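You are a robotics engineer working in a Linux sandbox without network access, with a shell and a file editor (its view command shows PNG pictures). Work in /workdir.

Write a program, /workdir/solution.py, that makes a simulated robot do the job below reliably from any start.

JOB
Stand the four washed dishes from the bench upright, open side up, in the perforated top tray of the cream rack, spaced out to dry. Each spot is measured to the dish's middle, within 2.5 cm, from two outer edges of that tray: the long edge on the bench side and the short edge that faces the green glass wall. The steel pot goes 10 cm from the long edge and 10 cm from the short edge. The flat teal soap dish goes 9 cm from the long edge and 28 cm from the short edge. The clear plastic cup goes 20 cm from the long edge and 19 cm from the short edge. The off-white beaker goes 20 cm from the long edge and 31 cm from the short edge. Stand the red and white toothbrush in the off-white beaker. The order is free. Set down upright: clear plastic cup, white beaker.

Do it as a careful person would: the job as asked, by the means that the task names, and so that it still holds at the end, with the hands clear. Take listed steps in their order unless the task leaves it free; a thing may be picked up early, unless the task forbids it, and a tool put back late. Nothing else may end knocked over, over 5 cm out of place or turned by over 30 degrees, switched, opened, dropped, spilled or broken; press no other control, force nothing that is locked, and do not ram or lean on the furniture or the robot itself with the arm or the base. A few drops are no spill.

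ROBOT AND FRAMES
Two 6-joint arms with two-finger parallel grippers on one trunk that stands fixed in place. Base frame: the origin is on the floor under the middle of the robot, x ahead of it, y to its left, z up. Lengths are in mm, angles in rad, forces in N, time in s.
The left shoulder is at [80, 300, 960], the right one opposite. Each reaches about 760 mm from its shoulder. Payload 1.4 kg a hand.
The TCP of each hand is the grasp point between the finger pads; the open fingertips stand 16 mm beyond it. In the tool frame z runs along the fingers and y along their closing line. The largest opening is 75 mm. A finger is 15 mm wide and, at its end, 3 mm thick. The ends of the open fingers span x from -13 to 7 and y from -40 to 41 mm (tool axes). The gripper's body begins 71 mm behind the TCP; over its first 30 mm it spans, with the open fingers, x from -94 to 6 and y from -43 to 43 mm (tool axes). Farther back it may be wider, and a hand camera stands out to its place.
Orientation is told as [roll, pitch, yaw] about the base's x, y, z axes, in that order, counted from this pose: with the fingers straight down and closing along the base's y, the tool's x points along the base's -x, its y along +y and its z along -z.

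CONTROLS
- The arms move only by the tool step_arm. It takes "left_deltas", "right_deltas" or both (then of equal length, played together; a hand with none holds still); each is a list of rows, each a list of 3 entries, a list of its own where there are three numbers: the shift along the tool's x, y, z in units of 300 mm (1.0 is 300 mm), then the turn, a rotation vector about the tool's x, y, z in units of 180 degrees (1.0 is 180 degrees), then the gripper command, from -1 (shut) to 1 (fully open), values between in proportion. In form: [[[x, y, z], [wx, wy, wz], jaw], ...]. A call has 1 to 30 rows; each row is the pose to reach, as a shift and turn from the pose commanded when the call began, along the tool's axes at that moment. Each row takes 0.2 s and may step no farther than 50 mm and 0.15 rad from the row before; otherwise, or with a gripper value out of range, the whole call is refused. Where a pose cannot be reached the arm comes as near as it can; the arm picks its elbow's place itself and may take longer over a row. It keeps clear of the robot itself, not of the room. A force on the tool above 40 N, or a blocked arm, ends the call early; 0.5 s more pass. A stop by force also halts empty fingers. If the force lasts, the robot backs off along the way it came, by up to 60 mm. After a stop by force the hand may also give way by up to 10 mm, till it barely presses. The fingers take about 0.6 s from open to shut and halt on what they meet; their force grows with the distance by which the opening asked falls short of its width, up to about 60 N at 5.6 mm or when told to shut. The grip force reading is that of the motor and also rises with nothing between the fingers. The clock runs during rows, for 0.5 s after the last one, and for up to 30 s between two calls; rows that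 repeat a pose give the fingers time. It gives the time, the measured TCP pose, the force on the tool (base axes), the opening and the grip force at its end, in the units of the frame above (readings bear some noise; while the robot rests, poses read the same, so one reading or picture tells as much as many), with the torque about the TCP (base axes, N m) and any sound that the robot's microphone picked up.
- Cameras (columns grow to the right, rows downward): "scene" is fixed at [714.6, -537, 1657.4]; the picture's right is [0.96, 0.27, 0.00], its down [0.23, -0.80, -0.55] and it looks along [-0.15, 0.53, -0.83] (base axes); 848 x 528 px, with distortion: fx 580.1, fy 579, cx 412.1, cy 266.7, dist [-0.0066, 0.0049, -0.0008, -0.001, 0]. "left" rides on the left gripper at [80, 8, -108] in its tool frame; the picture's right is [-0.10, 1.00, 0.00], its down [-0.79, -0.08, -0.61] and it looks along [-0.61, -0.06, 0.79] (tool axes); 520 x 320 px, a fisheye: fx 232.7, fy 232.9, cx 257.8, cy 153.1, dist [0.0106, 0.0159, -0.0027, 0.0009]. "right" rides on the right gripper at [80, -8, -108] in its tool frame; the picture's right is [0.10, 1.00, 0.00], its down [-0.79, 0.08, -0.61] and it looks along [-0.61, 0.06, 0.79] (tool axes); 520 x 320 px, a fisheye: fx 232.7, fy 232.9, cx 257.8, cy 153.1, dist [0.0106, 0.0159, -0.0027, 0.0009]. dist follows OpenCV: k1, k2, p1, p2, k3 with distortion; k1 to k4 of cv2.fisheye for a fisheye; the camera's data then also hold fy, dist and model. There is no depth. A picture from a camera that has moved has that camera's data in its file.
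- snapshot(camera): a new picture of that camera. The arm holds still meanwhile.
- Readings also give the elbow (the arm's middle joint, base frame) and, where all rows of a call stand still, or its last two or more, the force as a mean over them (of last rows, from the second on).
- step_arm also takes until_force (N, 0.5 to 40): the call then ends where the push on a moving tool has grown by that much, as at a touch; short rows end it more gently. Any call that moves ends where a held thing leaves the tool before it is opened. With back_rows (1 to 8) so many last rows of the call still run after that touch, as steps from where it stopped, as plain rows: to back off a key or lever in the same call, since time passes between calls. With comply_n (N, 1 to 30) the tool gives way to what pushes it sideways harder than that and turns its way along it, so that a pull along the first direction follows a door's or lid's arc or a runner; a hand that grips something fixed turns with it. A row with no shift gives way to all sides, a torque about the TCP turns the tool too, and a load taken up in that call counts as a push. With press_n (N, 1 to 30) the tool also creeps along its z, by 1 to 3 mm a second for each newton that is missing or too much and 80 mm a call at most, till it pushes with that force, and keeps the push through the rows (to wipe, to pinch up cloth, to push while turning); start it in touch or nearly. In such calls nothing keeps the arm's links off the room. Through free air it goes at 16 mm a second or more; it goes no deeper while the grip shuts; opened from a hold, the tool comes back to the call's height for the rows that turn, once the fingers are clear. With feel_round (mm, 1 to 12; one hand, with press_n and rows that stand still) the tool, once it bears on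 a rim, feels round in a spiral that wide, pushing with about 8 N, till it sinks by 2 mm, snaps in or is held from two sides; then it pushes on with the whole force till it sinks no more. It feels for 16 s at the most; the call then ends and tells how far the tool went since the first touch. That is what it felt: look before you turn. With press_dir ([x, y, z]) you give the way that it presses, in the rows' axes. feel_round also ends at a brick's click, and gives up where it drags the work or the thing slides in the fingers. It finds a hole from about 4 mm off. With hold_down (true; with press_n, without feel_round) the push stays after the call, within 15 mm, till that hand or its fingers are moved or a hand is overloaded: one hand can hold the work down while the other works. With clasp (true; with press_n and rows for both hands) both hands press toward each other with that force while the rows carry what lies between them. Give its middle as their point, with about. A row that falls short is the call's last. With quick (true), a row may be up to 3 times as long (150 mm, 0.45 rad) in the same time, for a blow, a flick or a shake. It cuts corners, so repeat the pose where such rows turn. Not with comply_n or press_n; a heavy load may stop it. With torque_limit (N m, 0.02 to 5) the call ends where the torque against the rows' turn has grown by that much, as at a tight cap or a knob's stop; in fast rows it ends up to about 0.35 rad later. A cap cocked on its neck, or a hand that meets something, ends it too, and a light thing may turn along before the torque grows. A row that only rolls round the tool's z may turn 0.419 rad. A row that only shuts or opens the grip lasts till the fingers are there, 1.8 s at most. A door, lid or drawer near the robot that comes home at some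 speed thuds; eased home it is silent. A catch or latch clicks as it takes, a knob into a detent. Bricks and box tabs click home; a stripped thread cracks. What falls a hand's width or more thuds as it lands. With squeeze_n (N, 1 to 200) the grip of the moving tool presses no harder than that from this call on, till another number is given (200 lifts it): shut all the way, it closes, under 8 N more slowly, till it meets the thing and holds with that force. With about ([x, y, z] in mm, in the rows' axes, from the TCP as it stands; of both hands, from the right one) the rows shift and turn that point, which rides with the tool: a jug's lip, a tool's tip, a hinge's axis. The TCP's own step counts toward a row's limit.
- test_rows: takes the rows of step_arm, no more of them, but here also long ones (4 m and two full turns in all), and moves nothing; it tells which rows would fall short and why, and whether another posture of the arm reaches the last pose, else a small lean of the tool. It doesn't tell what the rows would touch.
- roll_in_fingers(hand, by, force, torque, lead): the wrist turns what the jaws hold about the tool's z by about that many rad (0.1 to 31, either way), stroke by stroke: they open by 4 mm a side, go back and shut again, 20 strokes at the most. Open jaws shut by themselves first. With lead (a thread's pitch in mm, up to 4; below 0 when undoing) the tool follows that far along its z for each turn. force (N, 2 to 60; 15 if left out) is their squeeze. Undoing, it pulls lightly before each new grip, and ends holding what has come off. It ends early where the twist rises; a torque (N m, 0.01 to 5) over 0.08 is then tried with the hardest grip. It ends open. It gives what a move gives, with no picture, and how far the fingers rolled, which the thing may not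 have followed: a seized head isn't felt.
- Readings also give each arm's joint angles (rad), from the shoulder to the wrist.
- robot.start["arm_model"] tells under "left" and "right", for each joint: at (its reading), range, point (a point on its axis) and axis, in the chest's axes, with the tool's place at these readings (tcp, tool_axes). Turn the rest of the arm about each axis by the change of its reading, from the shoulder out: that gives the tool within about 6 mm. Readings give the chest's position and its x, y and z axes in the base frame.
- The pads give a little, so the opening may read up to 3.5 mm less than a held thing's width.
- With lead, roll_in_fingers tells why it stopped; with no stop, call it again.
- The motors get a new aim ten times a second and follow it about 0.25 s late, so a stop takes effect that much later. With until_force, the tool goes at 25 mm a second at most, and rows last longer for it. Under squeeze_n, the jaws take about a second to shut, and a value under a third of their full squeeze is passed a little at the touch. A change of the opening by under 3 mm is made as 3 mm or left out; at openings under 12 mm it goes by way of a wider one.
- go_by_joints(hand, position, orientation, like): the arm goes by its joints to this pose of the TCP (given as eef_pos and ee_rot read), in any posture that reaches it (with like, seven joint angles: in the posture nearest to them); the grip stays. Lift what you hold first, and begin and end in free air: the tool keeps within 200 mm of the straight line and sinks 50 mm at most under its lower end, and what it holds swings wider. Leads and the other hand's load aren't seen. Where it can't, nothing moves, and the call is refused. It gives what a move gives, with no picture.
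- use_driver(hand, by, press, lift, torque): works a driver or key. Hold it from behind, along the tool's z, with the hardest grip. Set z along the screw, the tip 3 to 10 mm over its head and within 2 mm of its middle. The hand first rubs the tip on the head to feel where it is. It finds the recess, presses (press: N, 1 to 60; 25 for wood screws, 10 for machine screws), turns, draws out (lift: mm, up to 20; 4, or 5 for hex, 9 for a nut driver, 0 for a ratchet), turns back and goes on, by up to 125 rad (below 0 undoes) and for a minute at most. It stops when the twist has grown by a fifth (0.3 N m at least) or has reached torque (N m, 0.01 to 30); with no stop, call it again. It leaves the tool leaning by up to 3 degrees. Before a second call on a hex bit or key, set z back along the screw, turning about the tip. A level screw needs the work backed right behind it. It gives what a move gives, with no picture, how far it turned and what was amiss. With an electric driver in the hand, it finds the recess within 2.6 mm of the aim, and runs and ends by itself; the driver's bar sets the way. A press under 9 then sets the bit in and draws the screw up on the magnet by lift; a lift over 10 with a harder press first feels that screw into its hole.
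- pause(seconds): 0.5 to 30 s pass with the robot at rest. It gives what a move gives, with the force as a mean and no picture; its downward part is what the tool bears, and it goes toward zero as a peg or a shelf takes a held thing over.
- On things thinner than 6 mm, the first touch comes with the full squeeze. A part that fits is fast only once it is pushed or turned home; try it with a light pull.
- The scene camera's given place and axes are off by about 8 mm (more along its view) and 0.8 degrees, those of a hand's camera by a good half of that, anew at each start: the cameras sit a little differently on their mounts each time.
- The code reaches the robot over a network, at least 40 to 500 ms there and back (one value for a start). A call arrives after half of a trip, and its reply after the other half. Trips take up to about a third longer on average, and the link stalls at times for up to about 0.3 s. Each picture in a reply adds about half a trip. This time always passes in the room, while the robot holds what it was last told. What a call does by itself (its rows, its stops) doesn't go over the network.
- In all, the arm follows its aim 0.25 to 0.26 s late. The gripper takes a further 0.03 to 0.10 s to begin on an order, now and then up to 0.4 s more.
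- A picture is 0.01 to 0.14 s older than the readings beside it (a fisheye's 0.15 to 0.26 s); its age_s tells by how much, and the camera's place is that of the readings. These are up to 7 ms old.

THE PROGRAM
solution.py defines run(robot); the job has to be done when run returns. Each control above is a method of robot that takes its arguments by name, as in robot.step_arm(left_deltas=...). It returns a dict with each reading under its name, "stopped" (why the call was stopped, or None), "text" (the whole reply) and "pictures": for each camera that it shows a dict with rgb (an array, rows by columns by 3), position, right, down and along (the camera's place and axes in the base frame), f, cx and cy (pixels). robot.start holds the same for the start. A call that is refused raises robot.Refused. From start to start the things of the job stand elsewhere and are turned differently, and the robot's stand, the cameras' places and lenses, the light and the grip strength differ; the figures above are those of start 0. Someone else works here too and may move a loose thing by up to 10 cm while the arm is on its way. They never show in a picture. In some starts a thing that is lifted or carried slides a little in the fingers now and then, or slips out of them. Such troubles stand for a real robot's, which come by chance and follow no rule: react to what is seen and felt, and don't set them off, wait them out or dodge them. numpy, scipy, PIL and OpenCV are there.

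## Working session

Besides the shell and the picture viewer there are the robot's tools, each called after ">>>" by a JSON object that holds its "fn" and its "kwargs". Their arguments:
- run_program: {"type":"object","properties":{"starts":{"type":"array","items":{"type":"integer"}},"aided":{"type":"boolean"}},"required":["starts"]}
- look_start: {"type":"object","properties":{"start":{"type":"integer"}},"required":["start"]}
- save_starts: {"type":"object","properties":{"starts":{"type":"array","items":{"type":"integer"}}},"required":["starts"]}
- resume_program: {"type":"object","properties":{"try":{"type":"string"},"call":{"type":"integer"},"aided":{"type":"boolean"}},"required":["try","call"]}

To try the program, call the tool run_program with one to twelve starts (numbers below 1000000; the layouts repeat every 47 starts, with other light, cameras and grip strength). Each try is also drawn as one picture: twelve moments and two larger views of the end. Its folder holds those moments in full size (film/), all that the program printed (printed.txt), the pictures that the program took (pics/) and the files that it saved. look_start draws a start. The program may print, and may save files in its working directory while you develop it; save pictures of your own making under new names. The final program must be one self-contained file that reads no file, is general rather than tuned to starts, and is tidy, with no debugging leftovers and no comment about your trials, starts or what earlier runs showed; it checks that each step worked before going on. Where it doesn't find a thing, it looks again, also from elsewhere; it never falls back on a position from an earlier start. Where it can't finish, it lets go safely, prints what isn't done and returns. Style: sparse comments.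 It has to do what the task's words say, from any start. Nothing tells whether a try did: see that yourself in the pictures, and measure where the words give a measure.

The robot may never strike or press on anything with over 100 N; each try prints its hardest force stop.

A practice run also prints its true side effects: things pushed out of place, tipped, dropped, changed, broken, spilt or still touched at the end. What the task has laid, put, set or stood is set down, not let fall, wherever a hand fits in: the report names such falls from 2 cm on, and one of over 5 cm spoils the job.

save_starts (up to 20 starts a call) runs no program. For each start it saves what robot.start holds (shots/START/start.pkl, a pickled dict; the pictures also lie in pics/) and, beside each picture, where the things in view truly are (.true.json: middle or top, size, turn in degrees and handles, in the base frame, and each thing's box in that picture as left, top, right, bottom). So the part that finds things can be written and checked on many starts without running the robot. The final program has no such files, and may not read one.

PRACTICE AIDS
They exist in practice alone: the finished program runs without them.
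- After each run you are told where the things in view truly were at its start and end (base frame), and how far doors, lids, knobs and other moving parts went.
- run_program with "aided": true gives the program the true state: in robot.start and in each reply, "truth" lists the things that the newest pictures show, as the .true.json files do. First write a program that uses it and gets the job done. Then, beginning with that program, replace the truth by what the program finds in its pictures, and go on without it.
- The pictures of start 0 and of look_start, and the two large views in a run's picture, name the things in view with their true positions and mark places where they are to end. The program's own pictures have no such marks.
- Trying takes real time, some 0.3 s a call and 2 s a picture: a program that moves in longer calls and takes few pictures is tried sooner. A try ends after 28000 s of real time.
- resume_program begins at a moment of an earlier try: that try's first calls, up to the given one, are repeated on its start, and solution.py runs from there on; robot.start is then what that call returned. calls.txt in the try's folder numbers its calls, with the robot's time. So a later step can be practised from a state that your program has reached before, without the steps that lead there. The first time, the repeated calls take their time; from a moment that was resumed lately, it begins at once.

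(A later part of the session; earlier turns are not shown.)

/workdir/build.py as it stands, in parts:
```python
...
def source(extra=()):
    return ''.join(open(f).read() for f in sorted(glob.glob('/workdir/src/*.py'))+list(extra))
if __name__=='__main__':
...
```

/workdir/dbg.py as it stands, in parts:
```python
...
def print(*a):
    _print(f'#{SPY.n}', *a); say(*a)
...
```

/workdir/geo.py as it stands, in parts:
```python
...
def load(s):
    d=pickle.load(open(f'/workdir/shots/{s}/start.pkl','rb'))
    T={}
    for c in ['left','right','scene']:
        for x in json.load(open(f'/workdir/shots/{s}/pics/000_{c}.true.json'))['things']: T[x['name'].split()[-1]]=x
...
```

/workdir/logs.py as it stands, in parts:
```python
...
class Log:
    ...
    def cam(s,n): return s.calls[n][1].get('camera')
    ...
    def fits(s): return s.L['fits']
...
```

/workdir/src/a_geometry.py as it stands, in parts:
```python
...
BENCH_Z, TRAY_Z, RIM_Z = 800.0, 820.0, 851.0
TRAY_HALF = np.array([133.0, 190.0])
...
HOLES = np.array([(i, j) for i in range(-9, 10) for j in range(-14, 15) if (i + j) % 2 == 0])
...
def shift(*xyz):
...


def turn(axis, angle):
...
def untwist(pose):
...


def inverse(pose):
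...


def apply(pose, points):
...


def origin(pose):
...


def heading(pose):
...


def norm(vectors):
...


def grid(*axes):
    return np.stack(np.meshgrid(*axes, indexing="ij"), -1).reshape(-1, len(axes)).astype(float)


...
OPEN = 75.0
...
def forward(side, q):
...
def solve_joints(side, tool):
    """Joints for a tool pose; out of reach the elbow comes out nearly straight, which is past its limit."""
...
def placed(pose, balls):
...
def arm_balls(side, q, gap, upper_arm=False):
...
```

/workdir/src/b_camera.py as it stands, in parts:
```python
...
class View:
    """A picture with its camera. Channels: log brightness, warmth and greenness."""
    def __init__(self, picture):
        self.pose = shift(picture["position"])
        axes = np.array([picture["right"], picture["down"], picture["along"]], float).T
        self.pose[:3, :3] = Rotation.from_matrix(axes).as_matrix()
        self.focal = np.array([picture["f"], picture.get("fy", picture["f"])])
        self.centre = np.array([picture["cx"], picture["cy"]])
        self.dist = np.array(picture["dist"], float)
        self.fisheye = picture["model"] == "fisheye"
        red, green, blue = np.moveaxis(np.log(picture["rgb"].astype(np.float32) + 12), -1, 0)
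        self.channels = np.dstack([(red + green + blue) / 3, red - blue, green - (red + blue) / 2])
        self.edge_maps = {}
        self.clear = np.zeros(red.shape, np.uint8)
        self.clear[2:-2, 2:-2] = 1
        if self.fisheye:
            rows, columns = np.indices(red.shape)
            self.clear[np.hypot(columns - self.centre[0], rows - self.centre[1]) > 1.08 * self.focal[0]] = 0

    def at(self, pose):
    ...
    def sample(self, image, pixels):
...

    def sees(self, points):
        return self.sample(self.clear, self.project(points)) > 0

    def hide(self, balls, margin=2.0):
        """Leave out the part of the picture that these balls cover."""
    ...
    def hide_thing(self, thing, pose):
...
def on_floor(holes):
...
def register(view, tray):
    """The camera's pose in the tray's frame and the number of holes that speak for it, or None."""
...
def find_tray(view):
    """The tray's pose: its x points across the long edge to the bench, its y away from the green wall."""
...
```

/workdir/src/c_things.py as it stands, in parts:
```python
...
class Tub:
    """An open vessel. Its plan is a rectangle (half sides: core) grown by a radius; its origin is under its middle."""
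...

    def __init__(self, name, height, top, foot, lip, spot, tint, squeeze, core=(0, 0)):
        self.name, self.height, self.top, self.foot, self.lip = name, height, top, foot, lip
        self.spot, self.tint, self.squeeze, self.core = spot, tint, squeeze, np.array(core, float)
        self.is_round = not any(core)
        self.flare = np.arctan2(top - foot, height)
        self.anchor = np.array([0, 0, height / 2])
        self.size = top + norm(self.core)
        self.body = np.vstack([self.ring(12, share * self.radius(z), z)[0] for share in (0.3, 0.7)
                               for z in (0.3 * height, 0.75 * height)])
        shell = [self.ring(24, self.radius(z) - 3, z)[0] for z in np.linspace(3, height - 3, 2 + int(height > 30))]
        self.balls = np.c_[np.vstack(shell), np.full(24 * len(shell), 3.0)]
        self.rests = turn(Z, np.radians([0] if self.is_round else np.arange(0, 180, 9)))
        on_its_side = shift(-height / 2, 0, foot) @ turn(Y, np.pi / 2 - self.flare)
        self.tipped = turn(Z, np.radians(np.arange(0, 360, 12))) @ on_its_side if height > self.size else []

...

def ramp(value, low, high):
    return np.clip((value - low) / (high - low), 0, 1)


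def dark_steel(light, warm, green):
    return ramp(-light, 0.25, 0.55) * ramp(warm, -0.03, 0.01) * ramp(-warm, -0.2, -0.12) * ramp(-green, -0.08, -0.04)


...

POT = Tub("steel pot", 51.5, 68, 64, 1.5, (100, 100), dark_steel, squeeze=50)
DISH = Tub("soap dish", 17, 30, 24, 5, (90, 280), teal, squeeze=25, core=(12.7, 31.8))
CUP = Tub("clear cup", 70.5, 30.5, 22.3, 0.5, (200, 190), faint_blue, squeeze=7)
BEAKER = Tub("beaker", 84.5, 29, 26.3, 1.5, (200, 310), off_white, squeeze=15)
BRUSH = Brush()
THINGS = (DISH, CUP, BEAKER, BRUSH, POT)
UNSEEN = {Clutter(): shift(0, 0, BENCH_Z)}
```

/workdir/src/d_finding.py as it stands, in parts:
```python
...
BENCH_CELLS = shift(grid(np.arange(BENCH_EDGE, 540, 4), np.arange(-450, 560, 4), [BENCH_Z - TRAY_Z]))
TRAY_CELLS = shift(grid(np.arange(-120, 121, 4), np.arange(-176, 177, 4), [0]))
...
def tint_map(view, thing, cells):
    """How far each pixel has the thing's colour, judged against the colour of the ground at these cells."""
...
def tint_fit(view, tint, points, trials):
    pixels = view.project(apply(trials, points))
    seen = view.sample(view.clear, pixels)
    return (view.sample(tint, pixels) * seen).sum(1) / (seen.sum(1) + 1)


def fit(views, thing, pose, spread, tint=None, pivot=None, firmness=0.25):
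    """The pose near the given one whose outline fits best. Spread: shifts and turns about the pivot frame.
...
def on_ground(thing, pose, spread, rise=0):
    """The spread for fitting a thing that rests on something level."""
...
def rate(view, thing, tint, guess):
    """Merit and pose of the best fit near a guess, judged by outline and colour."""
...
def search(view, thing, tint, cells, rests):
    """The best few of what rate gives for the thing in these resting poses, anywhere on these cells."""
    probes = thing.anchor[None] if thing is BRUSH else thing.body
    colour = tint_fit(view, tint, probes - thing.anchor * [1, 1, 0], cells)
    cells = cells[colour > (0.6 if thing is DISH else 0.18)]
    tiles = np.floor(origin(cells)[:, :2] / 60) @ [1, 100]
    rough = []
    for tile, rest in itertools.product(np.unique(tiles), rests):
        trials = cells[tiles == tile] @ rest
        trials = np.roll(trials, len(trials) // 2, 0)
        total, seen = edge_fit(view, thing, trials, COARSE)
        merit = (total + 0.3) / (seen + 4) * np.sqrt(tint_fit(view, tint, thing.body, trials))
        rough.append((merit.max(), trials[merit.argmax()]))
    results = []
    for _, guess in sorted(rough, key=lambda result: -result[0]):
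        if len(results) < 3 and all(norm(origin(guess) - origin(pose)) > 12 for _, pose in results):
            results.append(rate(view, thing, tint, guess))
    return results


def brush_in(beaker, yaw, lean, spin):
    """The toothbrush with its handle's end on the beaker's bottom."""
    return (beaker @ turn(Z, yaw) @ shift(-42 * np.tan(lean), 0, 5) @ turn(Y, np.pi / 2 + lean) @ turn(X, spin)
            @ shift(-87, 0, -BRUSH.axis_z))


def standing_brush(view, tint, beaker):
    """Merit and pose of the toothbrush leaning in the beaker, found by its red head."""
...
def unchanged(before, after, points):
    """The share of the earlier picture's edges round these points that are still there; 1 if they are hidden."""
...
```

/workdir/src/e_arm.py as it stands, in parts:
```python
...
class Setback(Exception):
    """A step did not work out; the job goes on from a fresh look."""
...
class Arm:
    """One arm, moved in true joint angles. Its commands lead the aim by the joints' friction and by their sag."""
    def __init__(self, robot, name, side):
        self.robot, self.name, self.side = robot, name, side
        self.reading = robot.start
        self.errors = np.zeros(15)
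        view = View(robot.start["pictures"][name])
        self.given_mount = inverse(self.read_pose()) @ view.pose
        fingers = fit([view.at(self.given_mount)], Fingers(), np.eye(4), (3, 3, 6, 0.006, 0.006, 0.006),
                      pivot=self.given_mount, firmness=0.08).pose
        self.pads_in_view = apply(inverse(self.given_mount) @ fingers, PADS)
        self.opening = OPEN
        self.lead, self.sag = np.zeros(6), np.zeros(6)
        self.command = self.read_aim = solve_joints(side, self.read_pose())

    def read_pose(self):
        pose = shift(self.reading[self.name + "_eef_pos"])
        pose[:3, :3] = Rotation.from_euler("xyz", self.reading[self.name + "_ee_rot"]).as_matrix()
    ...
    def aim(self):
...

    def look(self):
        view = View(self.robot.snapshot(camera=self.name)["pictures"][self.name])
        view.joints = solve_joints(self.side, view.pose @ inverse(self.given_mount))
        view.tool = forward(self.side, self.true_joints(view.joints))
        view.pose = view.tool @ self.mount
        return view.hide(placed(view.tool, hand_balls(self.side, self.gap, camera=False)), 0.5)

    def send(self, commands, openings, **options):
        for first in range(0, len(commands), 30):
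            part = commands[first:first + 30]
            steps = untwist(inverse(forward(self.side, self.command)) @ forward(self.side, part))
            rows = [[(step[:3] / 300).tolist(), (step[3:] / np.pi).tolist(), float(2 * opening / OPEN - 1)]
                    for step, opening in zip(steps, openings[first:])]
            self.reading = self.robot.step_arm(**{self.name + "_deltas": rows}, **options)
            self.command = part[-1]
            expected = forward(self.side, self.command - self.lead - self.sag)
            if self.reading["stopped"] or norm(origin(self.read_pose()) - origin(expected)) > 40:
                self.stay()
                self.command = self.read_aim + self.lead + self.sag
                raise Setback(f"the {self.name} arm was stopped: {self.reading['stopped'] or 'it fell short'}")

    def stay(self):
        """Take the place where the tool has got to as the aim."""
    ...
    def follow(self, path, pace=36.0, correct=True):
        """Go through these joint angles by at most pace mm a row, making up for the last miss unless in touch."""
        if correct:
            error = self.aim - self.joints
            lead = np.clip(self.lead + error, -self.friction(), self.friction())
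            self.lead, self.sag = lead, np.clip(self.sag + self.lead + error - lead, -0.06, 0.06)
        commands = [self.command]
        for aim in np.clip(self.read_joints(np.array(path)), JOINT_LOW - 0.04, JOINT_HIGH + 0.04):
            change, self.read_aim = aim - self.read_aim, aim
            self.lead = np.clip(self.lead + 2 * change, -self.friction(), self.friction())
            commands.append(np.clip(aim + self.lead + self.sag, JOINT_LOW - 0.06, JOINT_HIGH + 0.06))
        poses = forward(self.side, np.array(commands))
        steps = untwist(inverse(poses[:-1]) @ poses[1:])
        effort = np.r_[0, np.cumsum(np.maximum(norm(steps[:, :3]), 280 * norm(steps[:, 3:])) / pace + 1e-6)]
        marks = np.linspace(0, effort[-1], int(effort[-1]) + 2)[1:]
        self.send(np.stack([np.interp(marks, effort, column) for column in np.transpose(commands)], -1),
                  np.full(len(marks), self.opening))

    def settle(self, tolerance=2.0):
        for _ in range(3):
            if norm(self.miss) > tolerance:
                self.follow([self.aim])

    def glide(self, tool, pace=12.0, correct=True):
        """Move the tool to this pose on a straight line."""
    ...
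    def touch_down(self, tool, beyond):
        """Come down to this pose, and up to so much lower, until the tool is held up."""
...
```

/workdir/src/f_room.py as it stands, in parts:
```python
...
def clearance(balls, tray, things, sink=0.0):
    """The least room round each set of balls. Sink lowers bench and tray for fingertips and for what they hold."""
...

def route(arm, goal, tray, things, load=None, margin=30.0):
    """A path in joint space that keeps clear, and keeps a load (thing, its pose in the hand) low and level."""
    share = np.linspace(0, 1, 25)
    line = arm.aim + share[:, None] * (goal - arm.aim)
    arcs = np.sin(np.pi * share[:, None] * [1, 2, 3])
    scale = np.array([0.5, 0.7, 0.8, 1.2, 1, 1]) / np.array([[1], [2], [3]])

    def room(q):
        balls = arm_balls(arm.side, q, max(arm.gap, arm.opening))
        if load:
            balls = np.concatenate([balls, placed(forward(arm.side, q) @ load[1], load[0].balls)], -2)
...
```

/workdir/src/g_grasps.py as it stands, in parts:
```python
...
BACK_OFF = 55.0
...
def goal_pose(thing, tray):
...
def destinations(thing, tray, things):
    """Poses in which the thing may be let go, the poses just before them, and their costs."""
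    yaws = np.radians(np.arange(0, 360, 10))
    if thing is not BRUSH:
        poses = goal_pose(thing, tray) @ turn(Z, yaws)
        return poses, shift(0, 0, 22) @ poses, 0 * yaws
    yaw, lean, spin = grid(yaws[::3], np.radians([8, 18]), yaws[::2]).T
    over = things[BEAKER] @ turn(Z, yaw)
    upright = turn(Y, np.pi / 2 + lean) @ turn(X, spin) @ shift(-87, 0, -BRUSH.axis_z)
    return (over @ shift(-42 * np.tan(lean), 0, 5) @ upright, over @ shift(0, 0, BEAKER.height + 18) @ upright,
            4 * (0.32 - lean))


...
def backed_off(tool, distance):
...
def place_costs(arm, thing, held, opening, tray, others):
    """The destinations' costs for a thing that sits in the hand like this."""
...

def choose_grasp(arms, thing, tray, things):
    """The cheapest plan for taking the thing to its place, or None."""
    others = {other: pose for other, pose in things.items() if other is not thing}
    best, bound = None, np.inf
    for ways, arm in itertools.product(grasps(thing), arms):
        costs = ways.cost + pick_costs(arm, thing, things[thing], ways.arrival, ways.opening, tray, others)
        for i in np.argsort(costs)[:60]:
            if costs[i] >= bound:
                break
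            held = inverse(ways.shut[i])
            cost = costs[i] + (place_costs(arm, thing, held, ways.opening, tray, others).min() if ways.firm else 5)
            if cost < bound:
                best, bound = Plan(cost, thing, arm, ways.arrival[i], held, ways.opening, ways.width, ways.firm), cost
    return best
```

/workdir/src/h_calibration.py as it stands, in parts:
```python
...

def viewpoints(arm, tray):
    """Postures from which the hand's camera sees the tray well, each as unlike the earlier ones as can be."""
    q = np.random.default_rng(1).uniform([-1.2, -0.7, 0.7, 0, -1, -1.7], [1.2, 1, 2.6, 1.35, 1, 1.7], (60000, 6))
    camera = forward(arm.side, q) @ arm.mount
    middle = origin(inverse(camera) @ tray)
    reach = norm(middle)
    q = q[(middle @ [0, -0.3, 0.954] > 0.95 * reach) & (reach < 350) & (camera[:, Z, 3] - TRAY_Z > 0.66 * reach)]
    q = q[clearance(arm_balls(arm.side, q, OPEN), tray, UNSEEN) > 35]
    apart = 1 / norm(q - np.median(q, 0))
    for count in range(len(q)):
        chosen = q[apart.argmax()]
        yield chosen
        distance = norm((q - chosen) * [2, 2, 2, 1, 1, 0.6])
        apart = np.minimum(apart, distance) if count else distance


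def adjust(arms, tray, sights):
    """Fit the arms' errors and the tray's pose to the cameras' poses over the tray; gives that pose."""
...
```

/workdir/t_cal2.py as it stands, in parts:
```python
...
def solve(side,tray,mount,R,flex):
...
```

View /workdir/v/a.png

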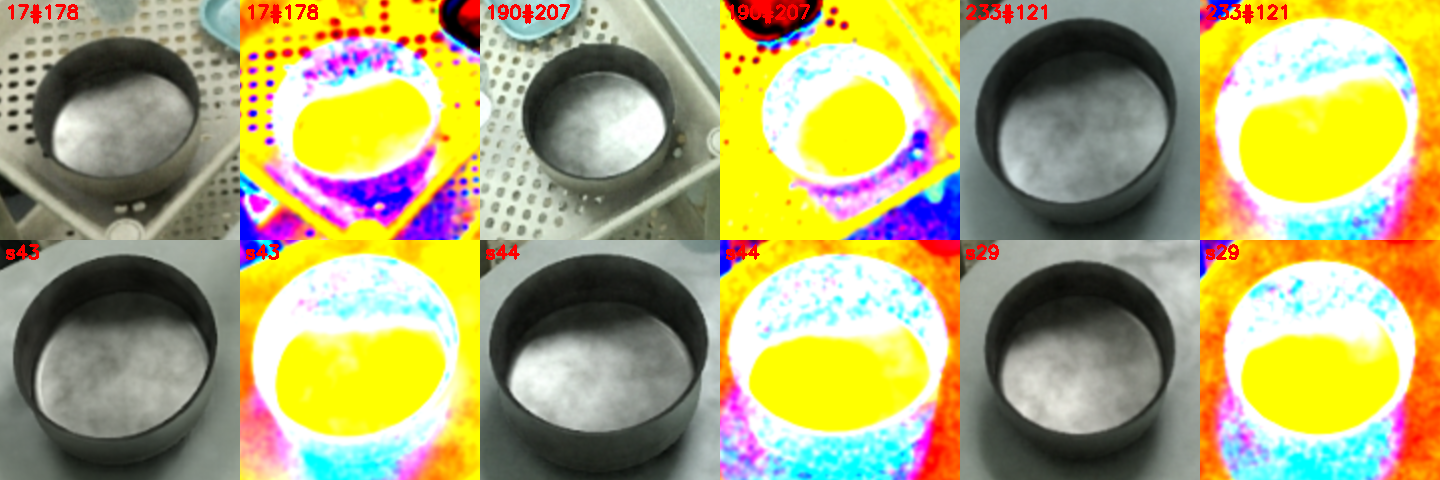

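View /workdir/v/b.png

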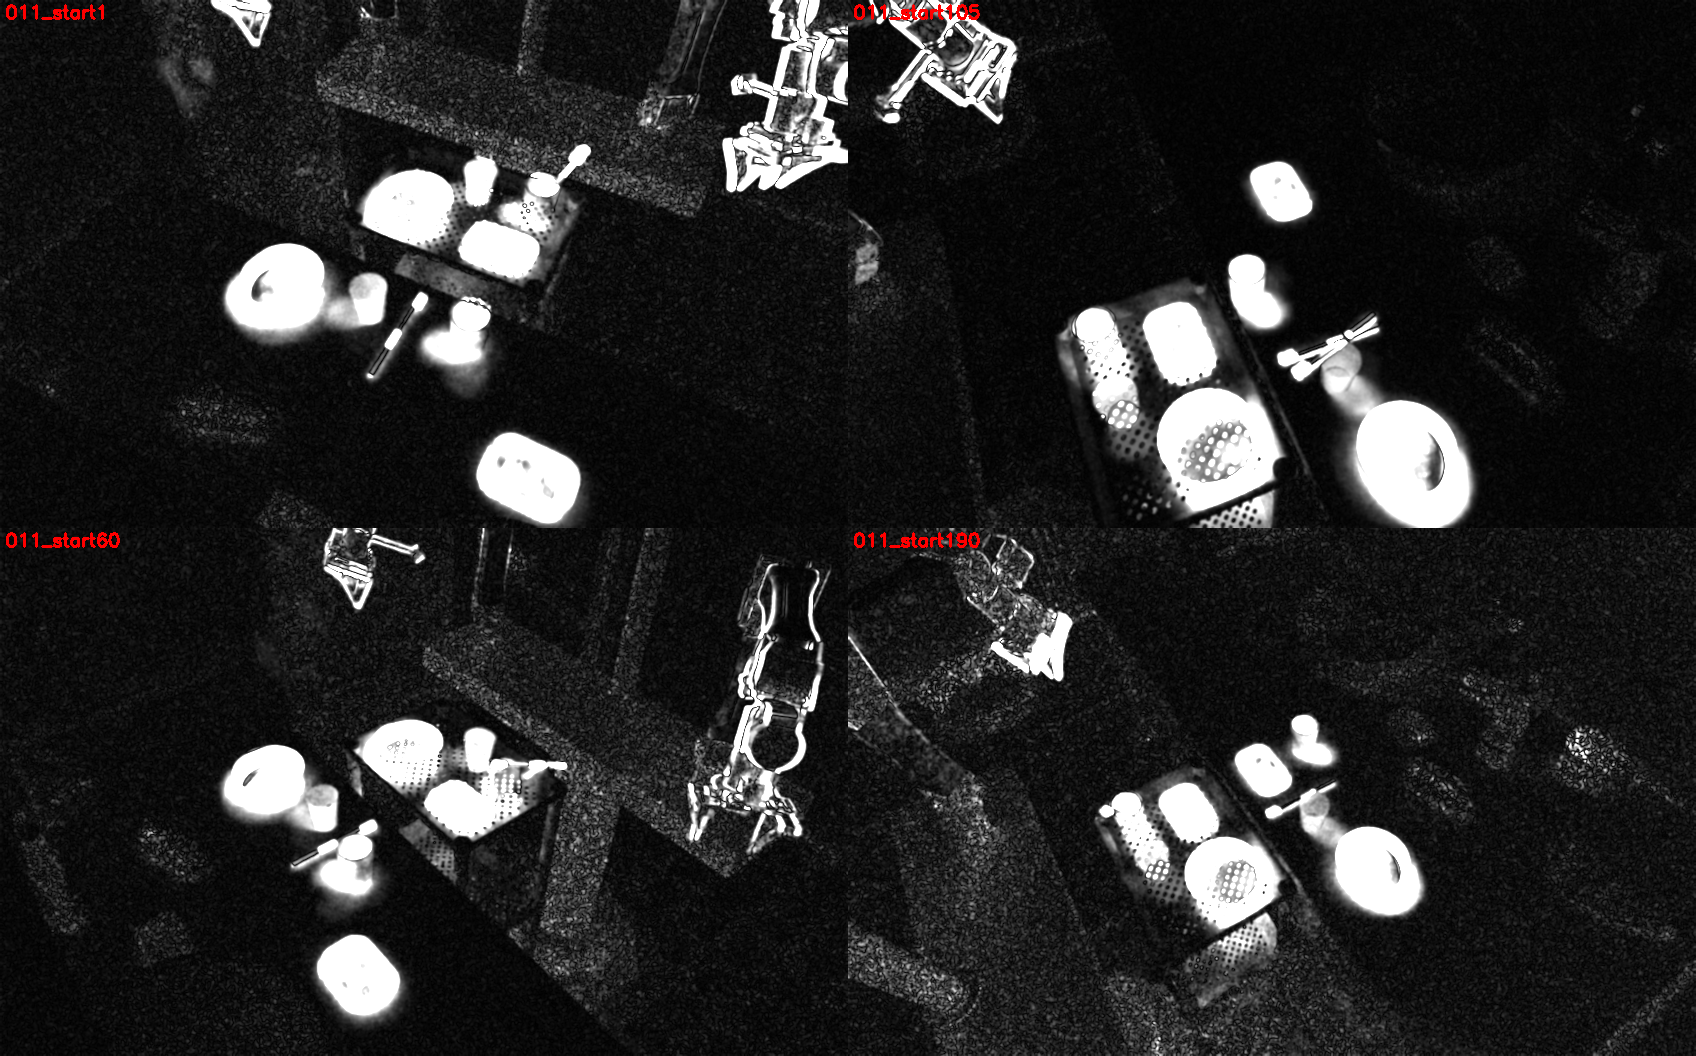

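```bash
cd /workdir && python3 - <<'E'
def sub(p,*pairs):
    p='/workdir/src/'+p; s=open(p).read()
    for a,b in pairs:
        assert s.count(a)==1,(p,a,s.count(a)); s=s.replace(a,b)
    open(p,'w').write(s)
sub('c_things.py',
("spot, tint, squeeze, core=(0, 0)):","spot, tint, squeeze, core=(0, 0), tinted=(0.3, 0.7)):"),
("for share in (0.3, 0.7)\n","for share in tinted\n"),
("ramp(-warm, -0.2, -0.12) * ramp(-green","ramp(-warm, -0.28, -0.18) * ramp(-green"),
("dark_steel, squeeze=50)","dark_steel, squeeze=50, tinted=(0.92, 0.97))"),
)
sub('b_camera.py',
("        self.edge_maps = {}\n","        self.edge_maps, self.changed = {}, 1\n"),
("    def sees(self, points):",'''    def compare(self, earlier):
        """Mark where the picture differs from an earlier one of the same camera."""
        change = cv2.GaussianBlur(self.channels - earlier.channels, (0, 0), 1.0)
        change = norm((change - np.median(change, (0, 1))) * np.float32([1, 2.5, 2]))
        self.changed = np.maximum(ramp(cv2.dilate(change, np.ones((3, 3), np.uint8)), 0.06, 0.12), 1 - earlier.clear)

    def sees(self, points):'''))
sub('c_things.py',('''def ramp(value, low, high):
    return np.clip((value - low) / (high - low), 0, 1)


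''',''))
sub('a_geometry.py',("def grid(*axes):",'''def ramp(value, low, high):
    return np.clip((value - low) / (high - low), 0, 1)


def grid(*axes):'''))
sub('d_finding.py',
("    return (view.sample(tint, pixels) * seen).sum(1) / (seen.sum(1) + 1)","    return (view.sample(tint, pixels) * seen).sum(1) / (0.2 * seen.sum(1) + 0.8 * len(points))"),
("(0.6 if thing is DISH else 0.18)","(0.4 if thing is DISH else 0.18)"),
("def brush_in(",'''def sightings(view, thing, tray, last):
    """Merits and poses for the thing on the bench or in the tray; where it last was counts for more."""
    bench, floor = tray @ BENCH_CELLS, tray @ TRAY_CELLS
    on_bench = tint_map(view, thing, bench)
    in_tray = np.maximum(on_bench, tint_map(view, thing, floor)) * view.changed
    results = []
    if last is not None:
        merit, pose = rate(view, thing, in_tray if over_tray(last, tray) else on_bench, last)
        results.append((1.25 * merit, pose))
    yield results
    results = search(view, thing, on_bench, bench, thing.rests) + search(view, thing, in_tray, floor, thing.rests)
    yield results


def brush_in('''))
s=open('/workdir/src/d_finding.py').read()
a=s.index('def sightings'); b=s.index('def brush_in(')
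s=s[:a]+'''def over_tray(pose, tray):
    return (abs(origin(inverse(tray) @ pose)[:2]) < TRAY_HALF).all()


def ground_tint(view, thing, tray, in_tray):
    """The thing's colour map for the bench, or for the tray, which was empty at first."""
    tint = tint_map(view, thing, tray @ BENCH_CELLS)
    return np.maximum(tint, tint_map(view, thing, tray @ TRAY_CELLS)) * view.changed if in_tray else tint


def sightings(view, thing, tray, tipped):
    """Merits and poses for the thing on the bench or in the tray, if asked also on its side."""
    results = []
    for cells in (BENCH_CELLS, TRAY_CELLS):
        tint = ground_tint(view, thing, tray, cells is TRAY_CELLS)
        results += search(view, thing, tint, tray @ cells, thing.rests)
        if tipped and len(thing.tipped):
            results += [(0.85 * merit, pose) for merit, pose in search(view, thing, tint * view.changed, tray @ cells, thing.tipped)]
    return results


'''+s[b:]
open('/workdir/src/d_finding.py','w').write(s)
sub('e_arm.py',
("        self.opening = OPEN\n","        self.opening, self.load = OPEN, None\n"),
('''    def look(self):''','''    def joint_miss(self):
        """The turn of the joints that makes up for the miss, damped for when the arm is nearly straight."""
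        back, weights = inverse(self.tool), np.repeat([1, 200], 3)
        slopes = untwist(back @ forward(self.side, self.joints + 1e-3 * np.eye(6))) * weights / 1e-3
        wanted = untwist(back @ forward(self.side, self.aim)) * weights
        return np.linalg.solve(slopes @ slopes.T + 45 ** 2 * np.eye(6), slopes @ wanted)

    def look(self):'''),
('''            self.reading = self.robot.step_arm(**{self.name + "_deltas": rows}, **options)
''','''            try:
                self.reading = self.robot.step_arm(**{self.name + "_deltas": rows}, **options)
            except self.robot.Refused as refusal:
                self.stay()
                raise Setback(f"a move of the {self.name} arm was refused: {refusal}")
'''),
('''                self.command = self.read_aim + self.lead + self.sag
''','''                self.command = self.read_aim
                if "left the tool" in (self.reading["stopped"] or ""):
                    self.load = None
'''),
("error = self.aim - self.joints\n","error = self.joint_miss()\n"),
("                self.follow([self.aim])\n\n    def glide","                self.follow([self.aim], 5)\n\n    def glide"),
)
sub('f_room.py',
("def route(arm, goal, tray, things, load=None, margin=30.0):\n    \"\"\"A path in joint space that keeps clear, and keeps a load (thing, its pose in the hand) low and level.\"\"\"\n    share = np.linspace(0, 1, 25)",
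 "def route(arm, goal, tray, things):\n    \"\"\"A path in joint space that keeps clear, and keeps the arm's load low and level.\"\"\"\n    load, share = arm.load, np.linspace(0, 1, 25)\n    margin = 22 if load and load[0].size < OPEN / 2 else 30"))
sub('g_grasps.py',
('''    yaw, lean, spin = grid(yaws[::3], np.radians([8, 18]), yaws[::2]).T
    over = things[BEAKER] @ turn(Z, yaw)
    upright = turn(Y, np.pi / 2 + lean) @ turn(X, spin) @ shift(-87, 0, -BRUSH.axis_z)
    return (over @ shift(-42 * np.tan(lean), 0, 5) @ upright, over @ shift(0, 0, BEAKER.height + 18) @ upright,
            4 * (0.32 - lean))
''','''    yaw, lean, spin = grid(yaws[::3], np.radians([7, 16]), yaws[::2]).T
    poses = brush_in(things[BEAKER], yaw, lean, spin)
    tips = apply(poses, np.array([[87, 0, BRUSH.axis_z]]))[:, 0]
    return poses, shift(origin(things[BEAKER]) + [0, 0, BEAKER.height + 22] - tips) @ poses, 6 * lean
'''),
('''def choose_grasp(arms, thing, tray, things):
    """The cheapest plan for taking the thing to its place, or None."""
    others = {other: pose for other, pose in things.items() if other is not thing}
''','''def stands(brush):
    return brush is not None and brush[Z, X] < -0.7


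def bystanders(things, thing):
    """What stays where it is while this thing is carried."""
    riders = [thing] + [BRUSH] * (thing is BEAKER and stands(things.get(BRUSH)))
    return {other: pose for other, pose in things.items() if other not in riders}


def choose_grasp(arms, thing, tray, things, failed):
    """The cheapest plan for taking the thing to its place, or None. Grasps like the failed ones cost more."""
    others = {other: pose for other, pose in things.items() if other is not thing}
'''),
('''        for i in np.argsort(costs)[:60]:''','''        for plan in failed:
            if plan.thing is thing and plan.arm is arm:
                costs = costs + 4 * (norm(untwist(plan.held @ ways.shut) / np.repeat([12, 0.3], 3)) < 1)
        for i in np.argsort(costs)[:60]:'''),
("ways.opening, tray, others).min() if ways.firm else 5)","ways.opening, tray, staying).min() if ways.firm else 5)"),
("    best, bound = None, np.inf\n","    staying, best, bound = bystanders(things, thing), None, np.inf\n"),
)
sub('h_calibration.py',
('''def viewpoints(arm, tray):
    """Postures from which the hand's camera sees the tray well, each as unlike the earlier ones as can be."""''','''def viewpoints(arm, target, tray, things):
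    """Postures from which the hand's camera sees the target well, each as unlike the earlier ones as can be."""'''),
("inverse(camera) @ tray)","inverse(camera) @ target)"),
("tray, UNSEEN) > 35]\n    apart = 1 / norm(q - np.median(q, 0))","tray, things) > 35]\n    apart = -norm(q - q.sum(0) / max(len(q), 1))"),
)
E
cat > src/i_job.py <<'E'
# ---------------------------------------------------------------- the job

FOUND = 0.25
ROUNDS = 22
BRUSH_SWEEP = Tub("the room that the toothbrush may lean into", 165, 68, 0, 0, None, None, None)


class Job:
    def __init__(self, robot):
        self.robot = robot
        self.arms = [Arm(robot, "left", 1), Arm(robot, "right", -1)]
        self.scene = self.first_scene = self.without_arms(View(robot.start["pictures"]["scene"]))
        self.tray = None
        self.things, self.missing, self.lost = {}, list(THINGS), set()
        self.doubts, self.failed, self.alarms = [], [], collections.Counter()

    def without_arms(self, view):
        for arm in self.arms:
            view.hide(arm_balls(arm.side, arm.joints, arm.gap, upper_arm=True), 8)
        return view

    def look(self):
        view = View(self.robot.snapshot(camera="scene")["pictures"]["scene"]).at(self.scene.pose)
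        return self.without_arms(view)

    def obstacles(self):
        things = {**self.things, **(UNSEEN if set(self.missing) - self.lost else {})}
        if stands(things.get(BRUSH)):
            things[BRUSH_SWEEP] = things[BEAKER]
        return things

    def park(self, arm):
        """Draw the arm aside, to where it hides least of the tray and the bench."""
        area = apply(self.tray, grid(np.arange(-130, 480, 20), np.arange(-300, 440, 20), [0, 50]))
        postures = np.array([(arm.side * swing, *rest, 0, 0) for swing in (0.6, 0.9, 1.2)
                             for rest in ((-0.1, 1.75, 1.1), (-0.5, 2.15, 0.9))])
        blank = copy.copy(self.scene)

        def hidden(q):
            blank.clear = np.ones_like(self.scene.clear)
            return (~blank.hide(arm_balls(arm.side, q, OPEN, upper_arm=True), 8).sees(area)).sum() + 20 * abs(q[0])

        goal = min(postures, key=hidden)
        if abs(goal - arm.aim).max() > 0.1:
            try:
                path = route(arm, goal, self.tray, self.obstacles())
            except Setback:
                path = [arm.aim - [0, 0.35, 0, 0, 0, 0], goal]
            arm.follow(path)

    def look_from(self, arm, q):
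        arm.follow(route(arm, q, self.tray, self.obstacles()))
        return arm.look()

    def calibrate(self):
        self.tray = find_tray(self.scene)
        for arm in self.arms:
            arm.follow([arm.aim - [0, 0.35, 0, 0, 0, 0]])
        for swing in (0.6, 1.2):
            if self.tray is None:
                for arm in self.arms:
                    arm.follow([np.r_[arm.side * swing, arm.aim[1:]]])
                self.scene = self.look()
                self.tray = find_tray(self.scene)
        if self.tray is None:
            raise Setback("the rack's tray is nowhere to be seen")
        for arm in self.arms:
            self.park(arm)
        rough, sights = self.tray, {arm: [] for arm in self.arms}
        for arm in self.arms:
            for q in itertools.islice(viewpoints(arm, self.tray, self.tray, UNSEEN), 14):
                view = self.look_from(arm, q)
                found = register(view, self.tray)
                if found:
                    sights[arm].append((view.joints, found[0]))
                    self.tray = adjust(self.arms, rough, sights)
                if len(sights[arm]) == 7:
                    break
            self.park(arm)
        view = self.look()
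        found = register(view, rough) or register(self.scene, rough)
        if not found or min(map(len, sights.values())) < 3:
            raise Setback("the cameras cannot make out the tray's holes")
        self.scene = self.first_scene = view.at(self.tray @ found[0])

    def locate(self, view, thing, stayed):
        """The likeliest pose of the thing in this picture, or None. Stayed: merit and pose where it last was."""
        def credit(merit, pose):
            return merit - 0.08 * sum(other is thing and norm(origin(pose) - origin(place)) < 12 for other, place in self.doubts)

        results = sightings(view, thing, self.tray, tipped=thing in self.things and credit(*stayed) < FOUND + 0.1)
        merit, pose = max(results + [stayed], key=lambda result: credit(*result))
        return pose if merit > FOUND else None

    def find(self, view):
        """Look for the missing things in this picture, first for those that seem to be where they last were."""
        stayed = {thing: (0, self.tray) for thing in self.missing}
        for thing in set(self.missing) & set(self.things):
            last = self.things[thing]
            tint = ground_tint(view, thing, self.tray, over_tray(last, self.tray))
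            if thing is BRUSH and stands(last):
                merit, pose = standing_brush(view, tint, self.things[BEAKER])
            else:
                merit, pose = rate(view, thing, tint, settled(thing, last, self.tray))
            stayed[thing] = 1.25 * merit, pose
        for thing in sorted(self.missing, key=lambda thing: (stayed[thing][0] < FOUND + 0.1, thing is CUP, thing is BRUSH)):
            rest = copy.copy(view)
            for other in set(THINGS) - {BRUSH, *self.missing}:
                rest.hide_thing(other, self.things[other])
            pose = self.locate(rest, thing, stayed[thing])
            if pose is not None:
                self.things[thing] = pose
                self.missing.remove(thing)

    def survey(self):
        """Find all things with the scene camera, and those that it misses with the hands' cameras."""
        view = self.look()
        view.compare(self.first_scene)
        if unchanged(self.scene, view, apply(self.tray, on_floor(HOLES))) < 0.3:
            moved = find_tray(view)
            self.tray = self.tray if moved is None else moved
        self.scene, self.missing = view, list(THINGS)
        self.find(view)
        places = [self.things[thing] for thing in self.missing if thing in self.things]
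        for place in places + list(self.tray @ shift([0, 300, 300, 300], [0, 50, -200, 300], 0)):
            arm = self.arms[int(place[Y, 3] < 0)]
            if set(self.missing) - self.lost:
                for q in itertools.islice(viewpoints(arm, place, self.tray, self.obstacles()), 1):
                    self.find(self.look_from(arm, q))
                    self.park(arm)
        self.lost = set(self.missing)

    def watch(self, arm):
        """Pictures from the hand's and the scene camera, once it is clear that nothing has been moved."""
        hand, scene = arm.look(), self.look()
        uncovered, things = copy.copy(scene), self.things
        if arm.load:
            uncovered.hide_thing(arm.load[0], hand.tool @ arm.load[1])
            things = bystanders(things, arm.load[0])
        for thing, pose in things.items():
            if self.alarms[thing] < 3 and unchanged(self.scene, uncovered, apply(pose, thing.balls[:, :3])) < 0.4:
                self.alarms[thing] += 1
                raise Setback(f"the {thing.name} has been moved")
        return hand, scene

    def facing(self, view, thing, pose):
        return view.facing(apply(pose, thing.anchor[None])[0], self.tray, bystanders(self.things, thing))

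    def travel(self, arm, tool):
        path = route(arm, solve_joints(arm.side, tool), self.tray, bystanders(self.things, arm.load and arm.load[0]))
        arm.follow(path[:18], 22 if arm.load else 36)
        arm.follow(path[18:], 20 if arm.load else 30)

    def approach(self, plan):
        """Bring the open fingers round the thing, taking its pose anew on the way in."""
        arm, thing = plan.arm, plan.thing
        arm.opening = plan.opening
        self.travel(arm, backed_off(self.things[thing] @ plan.arrival, BACK_OFF))
        for distance in (30, 12):
            pose = self.things[thing]
            found = fit([self.facing(self.watch(arm)[0], thing, pose)], thing, pose, on_ground(thing, pose, 3.5, 3.5))
            if found.seen > 12 and found.quality < (0.15 if thing is BRUSH else 0.23):
                self.doubts.append((thing, pose))
                raise Setback(f"the {thing.name} is not where it seemed to be")
            self.things[thing] = found.pose
            tool = found.pose @ plan.arrival
            arm.glide(backed_off(tool, distance))
        if thing is BRUSH:
            arm.touch_down(tool, 7)
        else:
            arm.settle()
            arm.glide(tool, 5)
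            arm.settle(3)

    def lift(self, plan):
        arm, thing = plan.arm, plan.thing
        arm.grip(0, squeeze_n=thing.squeeze)
        if not plan.width - 5 < arm.gap < plan.width + 12:
            raise Setback(f"the fingers missed the {thing.name}")
        arm.load = thing, plan.held
        arm.stay()
        arm.glide(shift(0, 0, 32) @ backed_off(arm.tool, 10), 6, correct=False)
        if not self.see_load(arm) and plan.width < 6:
            raise Setback(f"the {thing.name} is not to be seen in the hand")

    def see_load(self, arm):
        """Take the load's pose in the hand anew from the pictures; tells whether they show it."""
        thing, held = arm.load
        views = self.watch(arm)
        tool = views[0].tool
        views = [self.facing(view, thing, tool @ held) for view in views]
        spread = np.array([4, 1, 3, 0.02, 0.08, 0.02] if thing is BRUSH else [4, 1.5, 4, 0.06, 0.08, 0.06])
        near, far = (fit(views, thing, tool @ held, scale * spread, pivot=tool) for scale in (1, 2.5))
        found = far if far.evidence > near.evidence + 2.5 else near
        if found.quality < 0.22:
            return False
        now = inverse(tool) @ found.pose
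        arm.load = thing, now @ turn(Z, -heading(inverse(held) @ now) * thing.is_round)
        return True

    def destination(self, plan):
        """Where to let go of the load, and the pose just before that."""
        thing, others = plan.thing, bystanders(self.things, plan.thing)
        if not plan.firm:
            way = (self.things[thing] @ plan.arrival)[:3, Z] * [-1, -1, 0]
            ends = shift(np.outer([45, 35, 25, 15], way)) @ self.things[thing]
            end = ends[np.minimum(clearance(placed(ends, thing.balls), self.tray, others, sink=30), 10).argmax()]
            return end, shift(0, 0, 22) @ end
        ends, overs, _ = destinations(thing, self.tray, others)
        costs = place_costs(plan.arm, thing, plan.arm.load[1], plan.opening, self.tray, others)
        if not np.isfinite(costs.min()):
            raise Setback(f"the {thing.name} cannot be set down the way it sits in the hand")
        return ends[costs.argmin()], overs[costs.argmin()]

    def set_down(self, plan, end, over):
        arm, thing = plan.arm, plan.thing
        self.travel(arm, over @ inverse(arm.load[1]))
        self.see_load(arm)
        grip = inverse(arm.load[1])
        arm.glide(over @ grip)
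        if thing is BRUSH and stands(end):
            arm.settle()
            arm.glide(shift(0, 0, 40) @ end @ grip, 10)
        arm.touch_down(end @ grip, 10.5)
        self.things[thing], arm.load = end, None
        arm.grip(plan.opening, rows=4)
        arm.glide(backed_off(arm.tool, 25))
        arm.glide(backed_off(forward(arm.side, arm.aim), BACK_OFF - 25))

    def withdraw(self, plan):
        """After a setback: put back what the hand still holds, let go and rise clear."""
        arm = plan.arm
        home = self.things[plan.thing]
        for _ in range(2):
            if arm.load:
                try:
                    grip = inverse(arm.load[1])
                    self.travel(arm, shift(0, 0, 22) @ home @ grip)
                    arm.touch_down(home @ grip, 14)
                    break
                except Setback as setback:
                    print(setback)
                    arm.follow([arm.aim - [0, 0.06, 0, 0, 0, 0]], 10)
        arm.load = None
        arm.grip(plan.opening, rows=4)
        arm.stay()
        arm.follow([arm.aim - [0, 0.04, 0, 0, 0, 0]], 10)
        arm.follow([arm.aim + [0, -0.22, 0.12, 0, 0, 0]], 20)

    def fetch(self, plan):
        try:
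            self.approach(plan)
            self.lift(plan)
            self.set_down(plan, *self.destination(plan))
        except Setback as setback:
            print(setback)
            self.failed.append(plan)
            self.withdraw(plan)
        self.park(plan.arm)

    def in_place(self, thing, tolerance=15):
        if thing in self.missing:
            return False
        pose = self.things[thing]
        if thing is BRUSH:
            return stands(pose) and BEAKER not in self.missing and upright(self.things[BEAKER])
        return upright(pose) and norm(origin(pose) - origin(goal_pose(thing, self.tray))) < tolerance

    def next_plan(self):
        for thing in THINGS:
            ready = thing is not BRUSH or self.in_place(BEAKER, 22)
            if ready and thing not in self.missing and not self.in_place(thing) and sum(plan.thing is thing for plan in self.failed) < 6:
                plan = choose_grasp(self.arms, thing, self.tray, self.things, self.failed)
                if plan:
                    return plan
        return None

    def work(self):
        self.calibrate()
        self.survey()
        for _ in range(ROUNDS):
            plan = self.next_plan()
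            if plan is None:
                break
            self.fetch(plan)
            self.survey()


def run(robot):
    job = Job(robot)
    try:
        job.work()
    except Setback as setback:
        print(setback)
    undone = [thing.name for thing in THINGS if not job.in_place(thing, 23)]
    print("Not in place: " + ", ".join(undone) if undone else "Everything is in place.")
E
python3 - <<'E'
p='/workdir/src/d_finding.py'; s=open(p).read()
s=s.replace('''def ground_tint(''','''def settled(thing, pose, tray):
    """The pose, moved up or down till the thing rests on the bench or the tray."""
    lowest = (apply(pose, thing.balls[:, :3])[:, Z] - thing.balls[:, 3]).min()
    return shift(0, 0, (TRAY_Z if over_tray(pose, tray) else BENCH_Z) - lowest) @ pose


def ground_tint(''')
open(p,'w').write(s)
E
python3 build.py; cat > /tmp/a.py <<'E'
import sys; sys.path.insert(0,'/workdir')
from logs import *
for run in ['011_start6','011_start1']:
  g=Log(run)
  for n,k,vp,guess,r,tool in g.fits()[::6]:
    side=1 if g.cam(n)=='left' else -1; q=solve_joints(side,tool)
    S=untwist(inverse(tool)@forward(side,q+1e-3*np.eye(6)))*np.repeat([1,200],3)/1e-3
    print(k,q[2].round(2),np.linalg.svd(S)[1].round())
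g=Log('011_start190')
for n in range(172,178): print(n,g.calls[n][2].get('right_finger_gap'),g.calls[n][2].get('right_finger_force'),g.calls[n][2]['text'][-150:].replace('\n',' | '))
E
python3 /tmp/a.py
```

```text
dish 1.13 [757. 615. 272. 211. 144.  51.]
dish 1.52 [690. 538. 270. 220. 140.  69.]
cup 2.54 [731. 499. 210. 171. 104.  79.]
beaker 1.92 [634. 470. 269. 176. 137.  46.]
toothbrush 0.91 [821. 674. 254. 200. 151.  41.]
pot 0.91 [804. 665. 266. 192. 150.  40.]
pot 0.8 [760. 637. 271. 217. 153.  34.]
dish 0.99 [868. 710. 229. 201. 144.  47.]
dish 1.96 [654. 465. 235. 226. 127.  86.]
cup 2.28 [677. 468. 228. 171. 123.  67.]
beaker 0.82 [857. 713. 229. 209. 149.  37.]
toothbrush 0.63 [812. 679. 264. 190. 153.  24.]
pot 1.05 [805. 658. 257. 202. 149.  48.]
172 7.0 54.8 a turn about the tool's z of: [2.618, -1.396] | chest position: [0.1, 0.1, 959.8] | chest axes: [[1.0, 0.0, -0.0001], [0.0, 1.0, 0.0], [0.0001, 0.0, 1.0]]
173 None None taken
174 0.0 39.3 , 0.0, 0.0], [0.0, 1.0, 0.0], [0.0, 0.0, 1.0]] | stopped in row 5 (right hand): the held thing left the tool; the commanded pose is now the measured one
175 None None taken
176 49.1 0.1 allow a turn about the tool's z of: [2.793, -1.396] | chest position: [-0.0, 0.1, 959.8] | chest axes: [[1.0, 0.0, 0.0], [0.0, 1.0, 0.0], [0.0, 0.0, 1.0]]
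177 49.1 0.0 allow a turn about the tool's z of: [2.793, -1.396] | chest position: [-0.0, 0.1, 959.8] | chest axes: [[1.0, 0.0, 0.0], [0.0, 1.0, 0.0], [0.0, 0.0, 1.0]]
```

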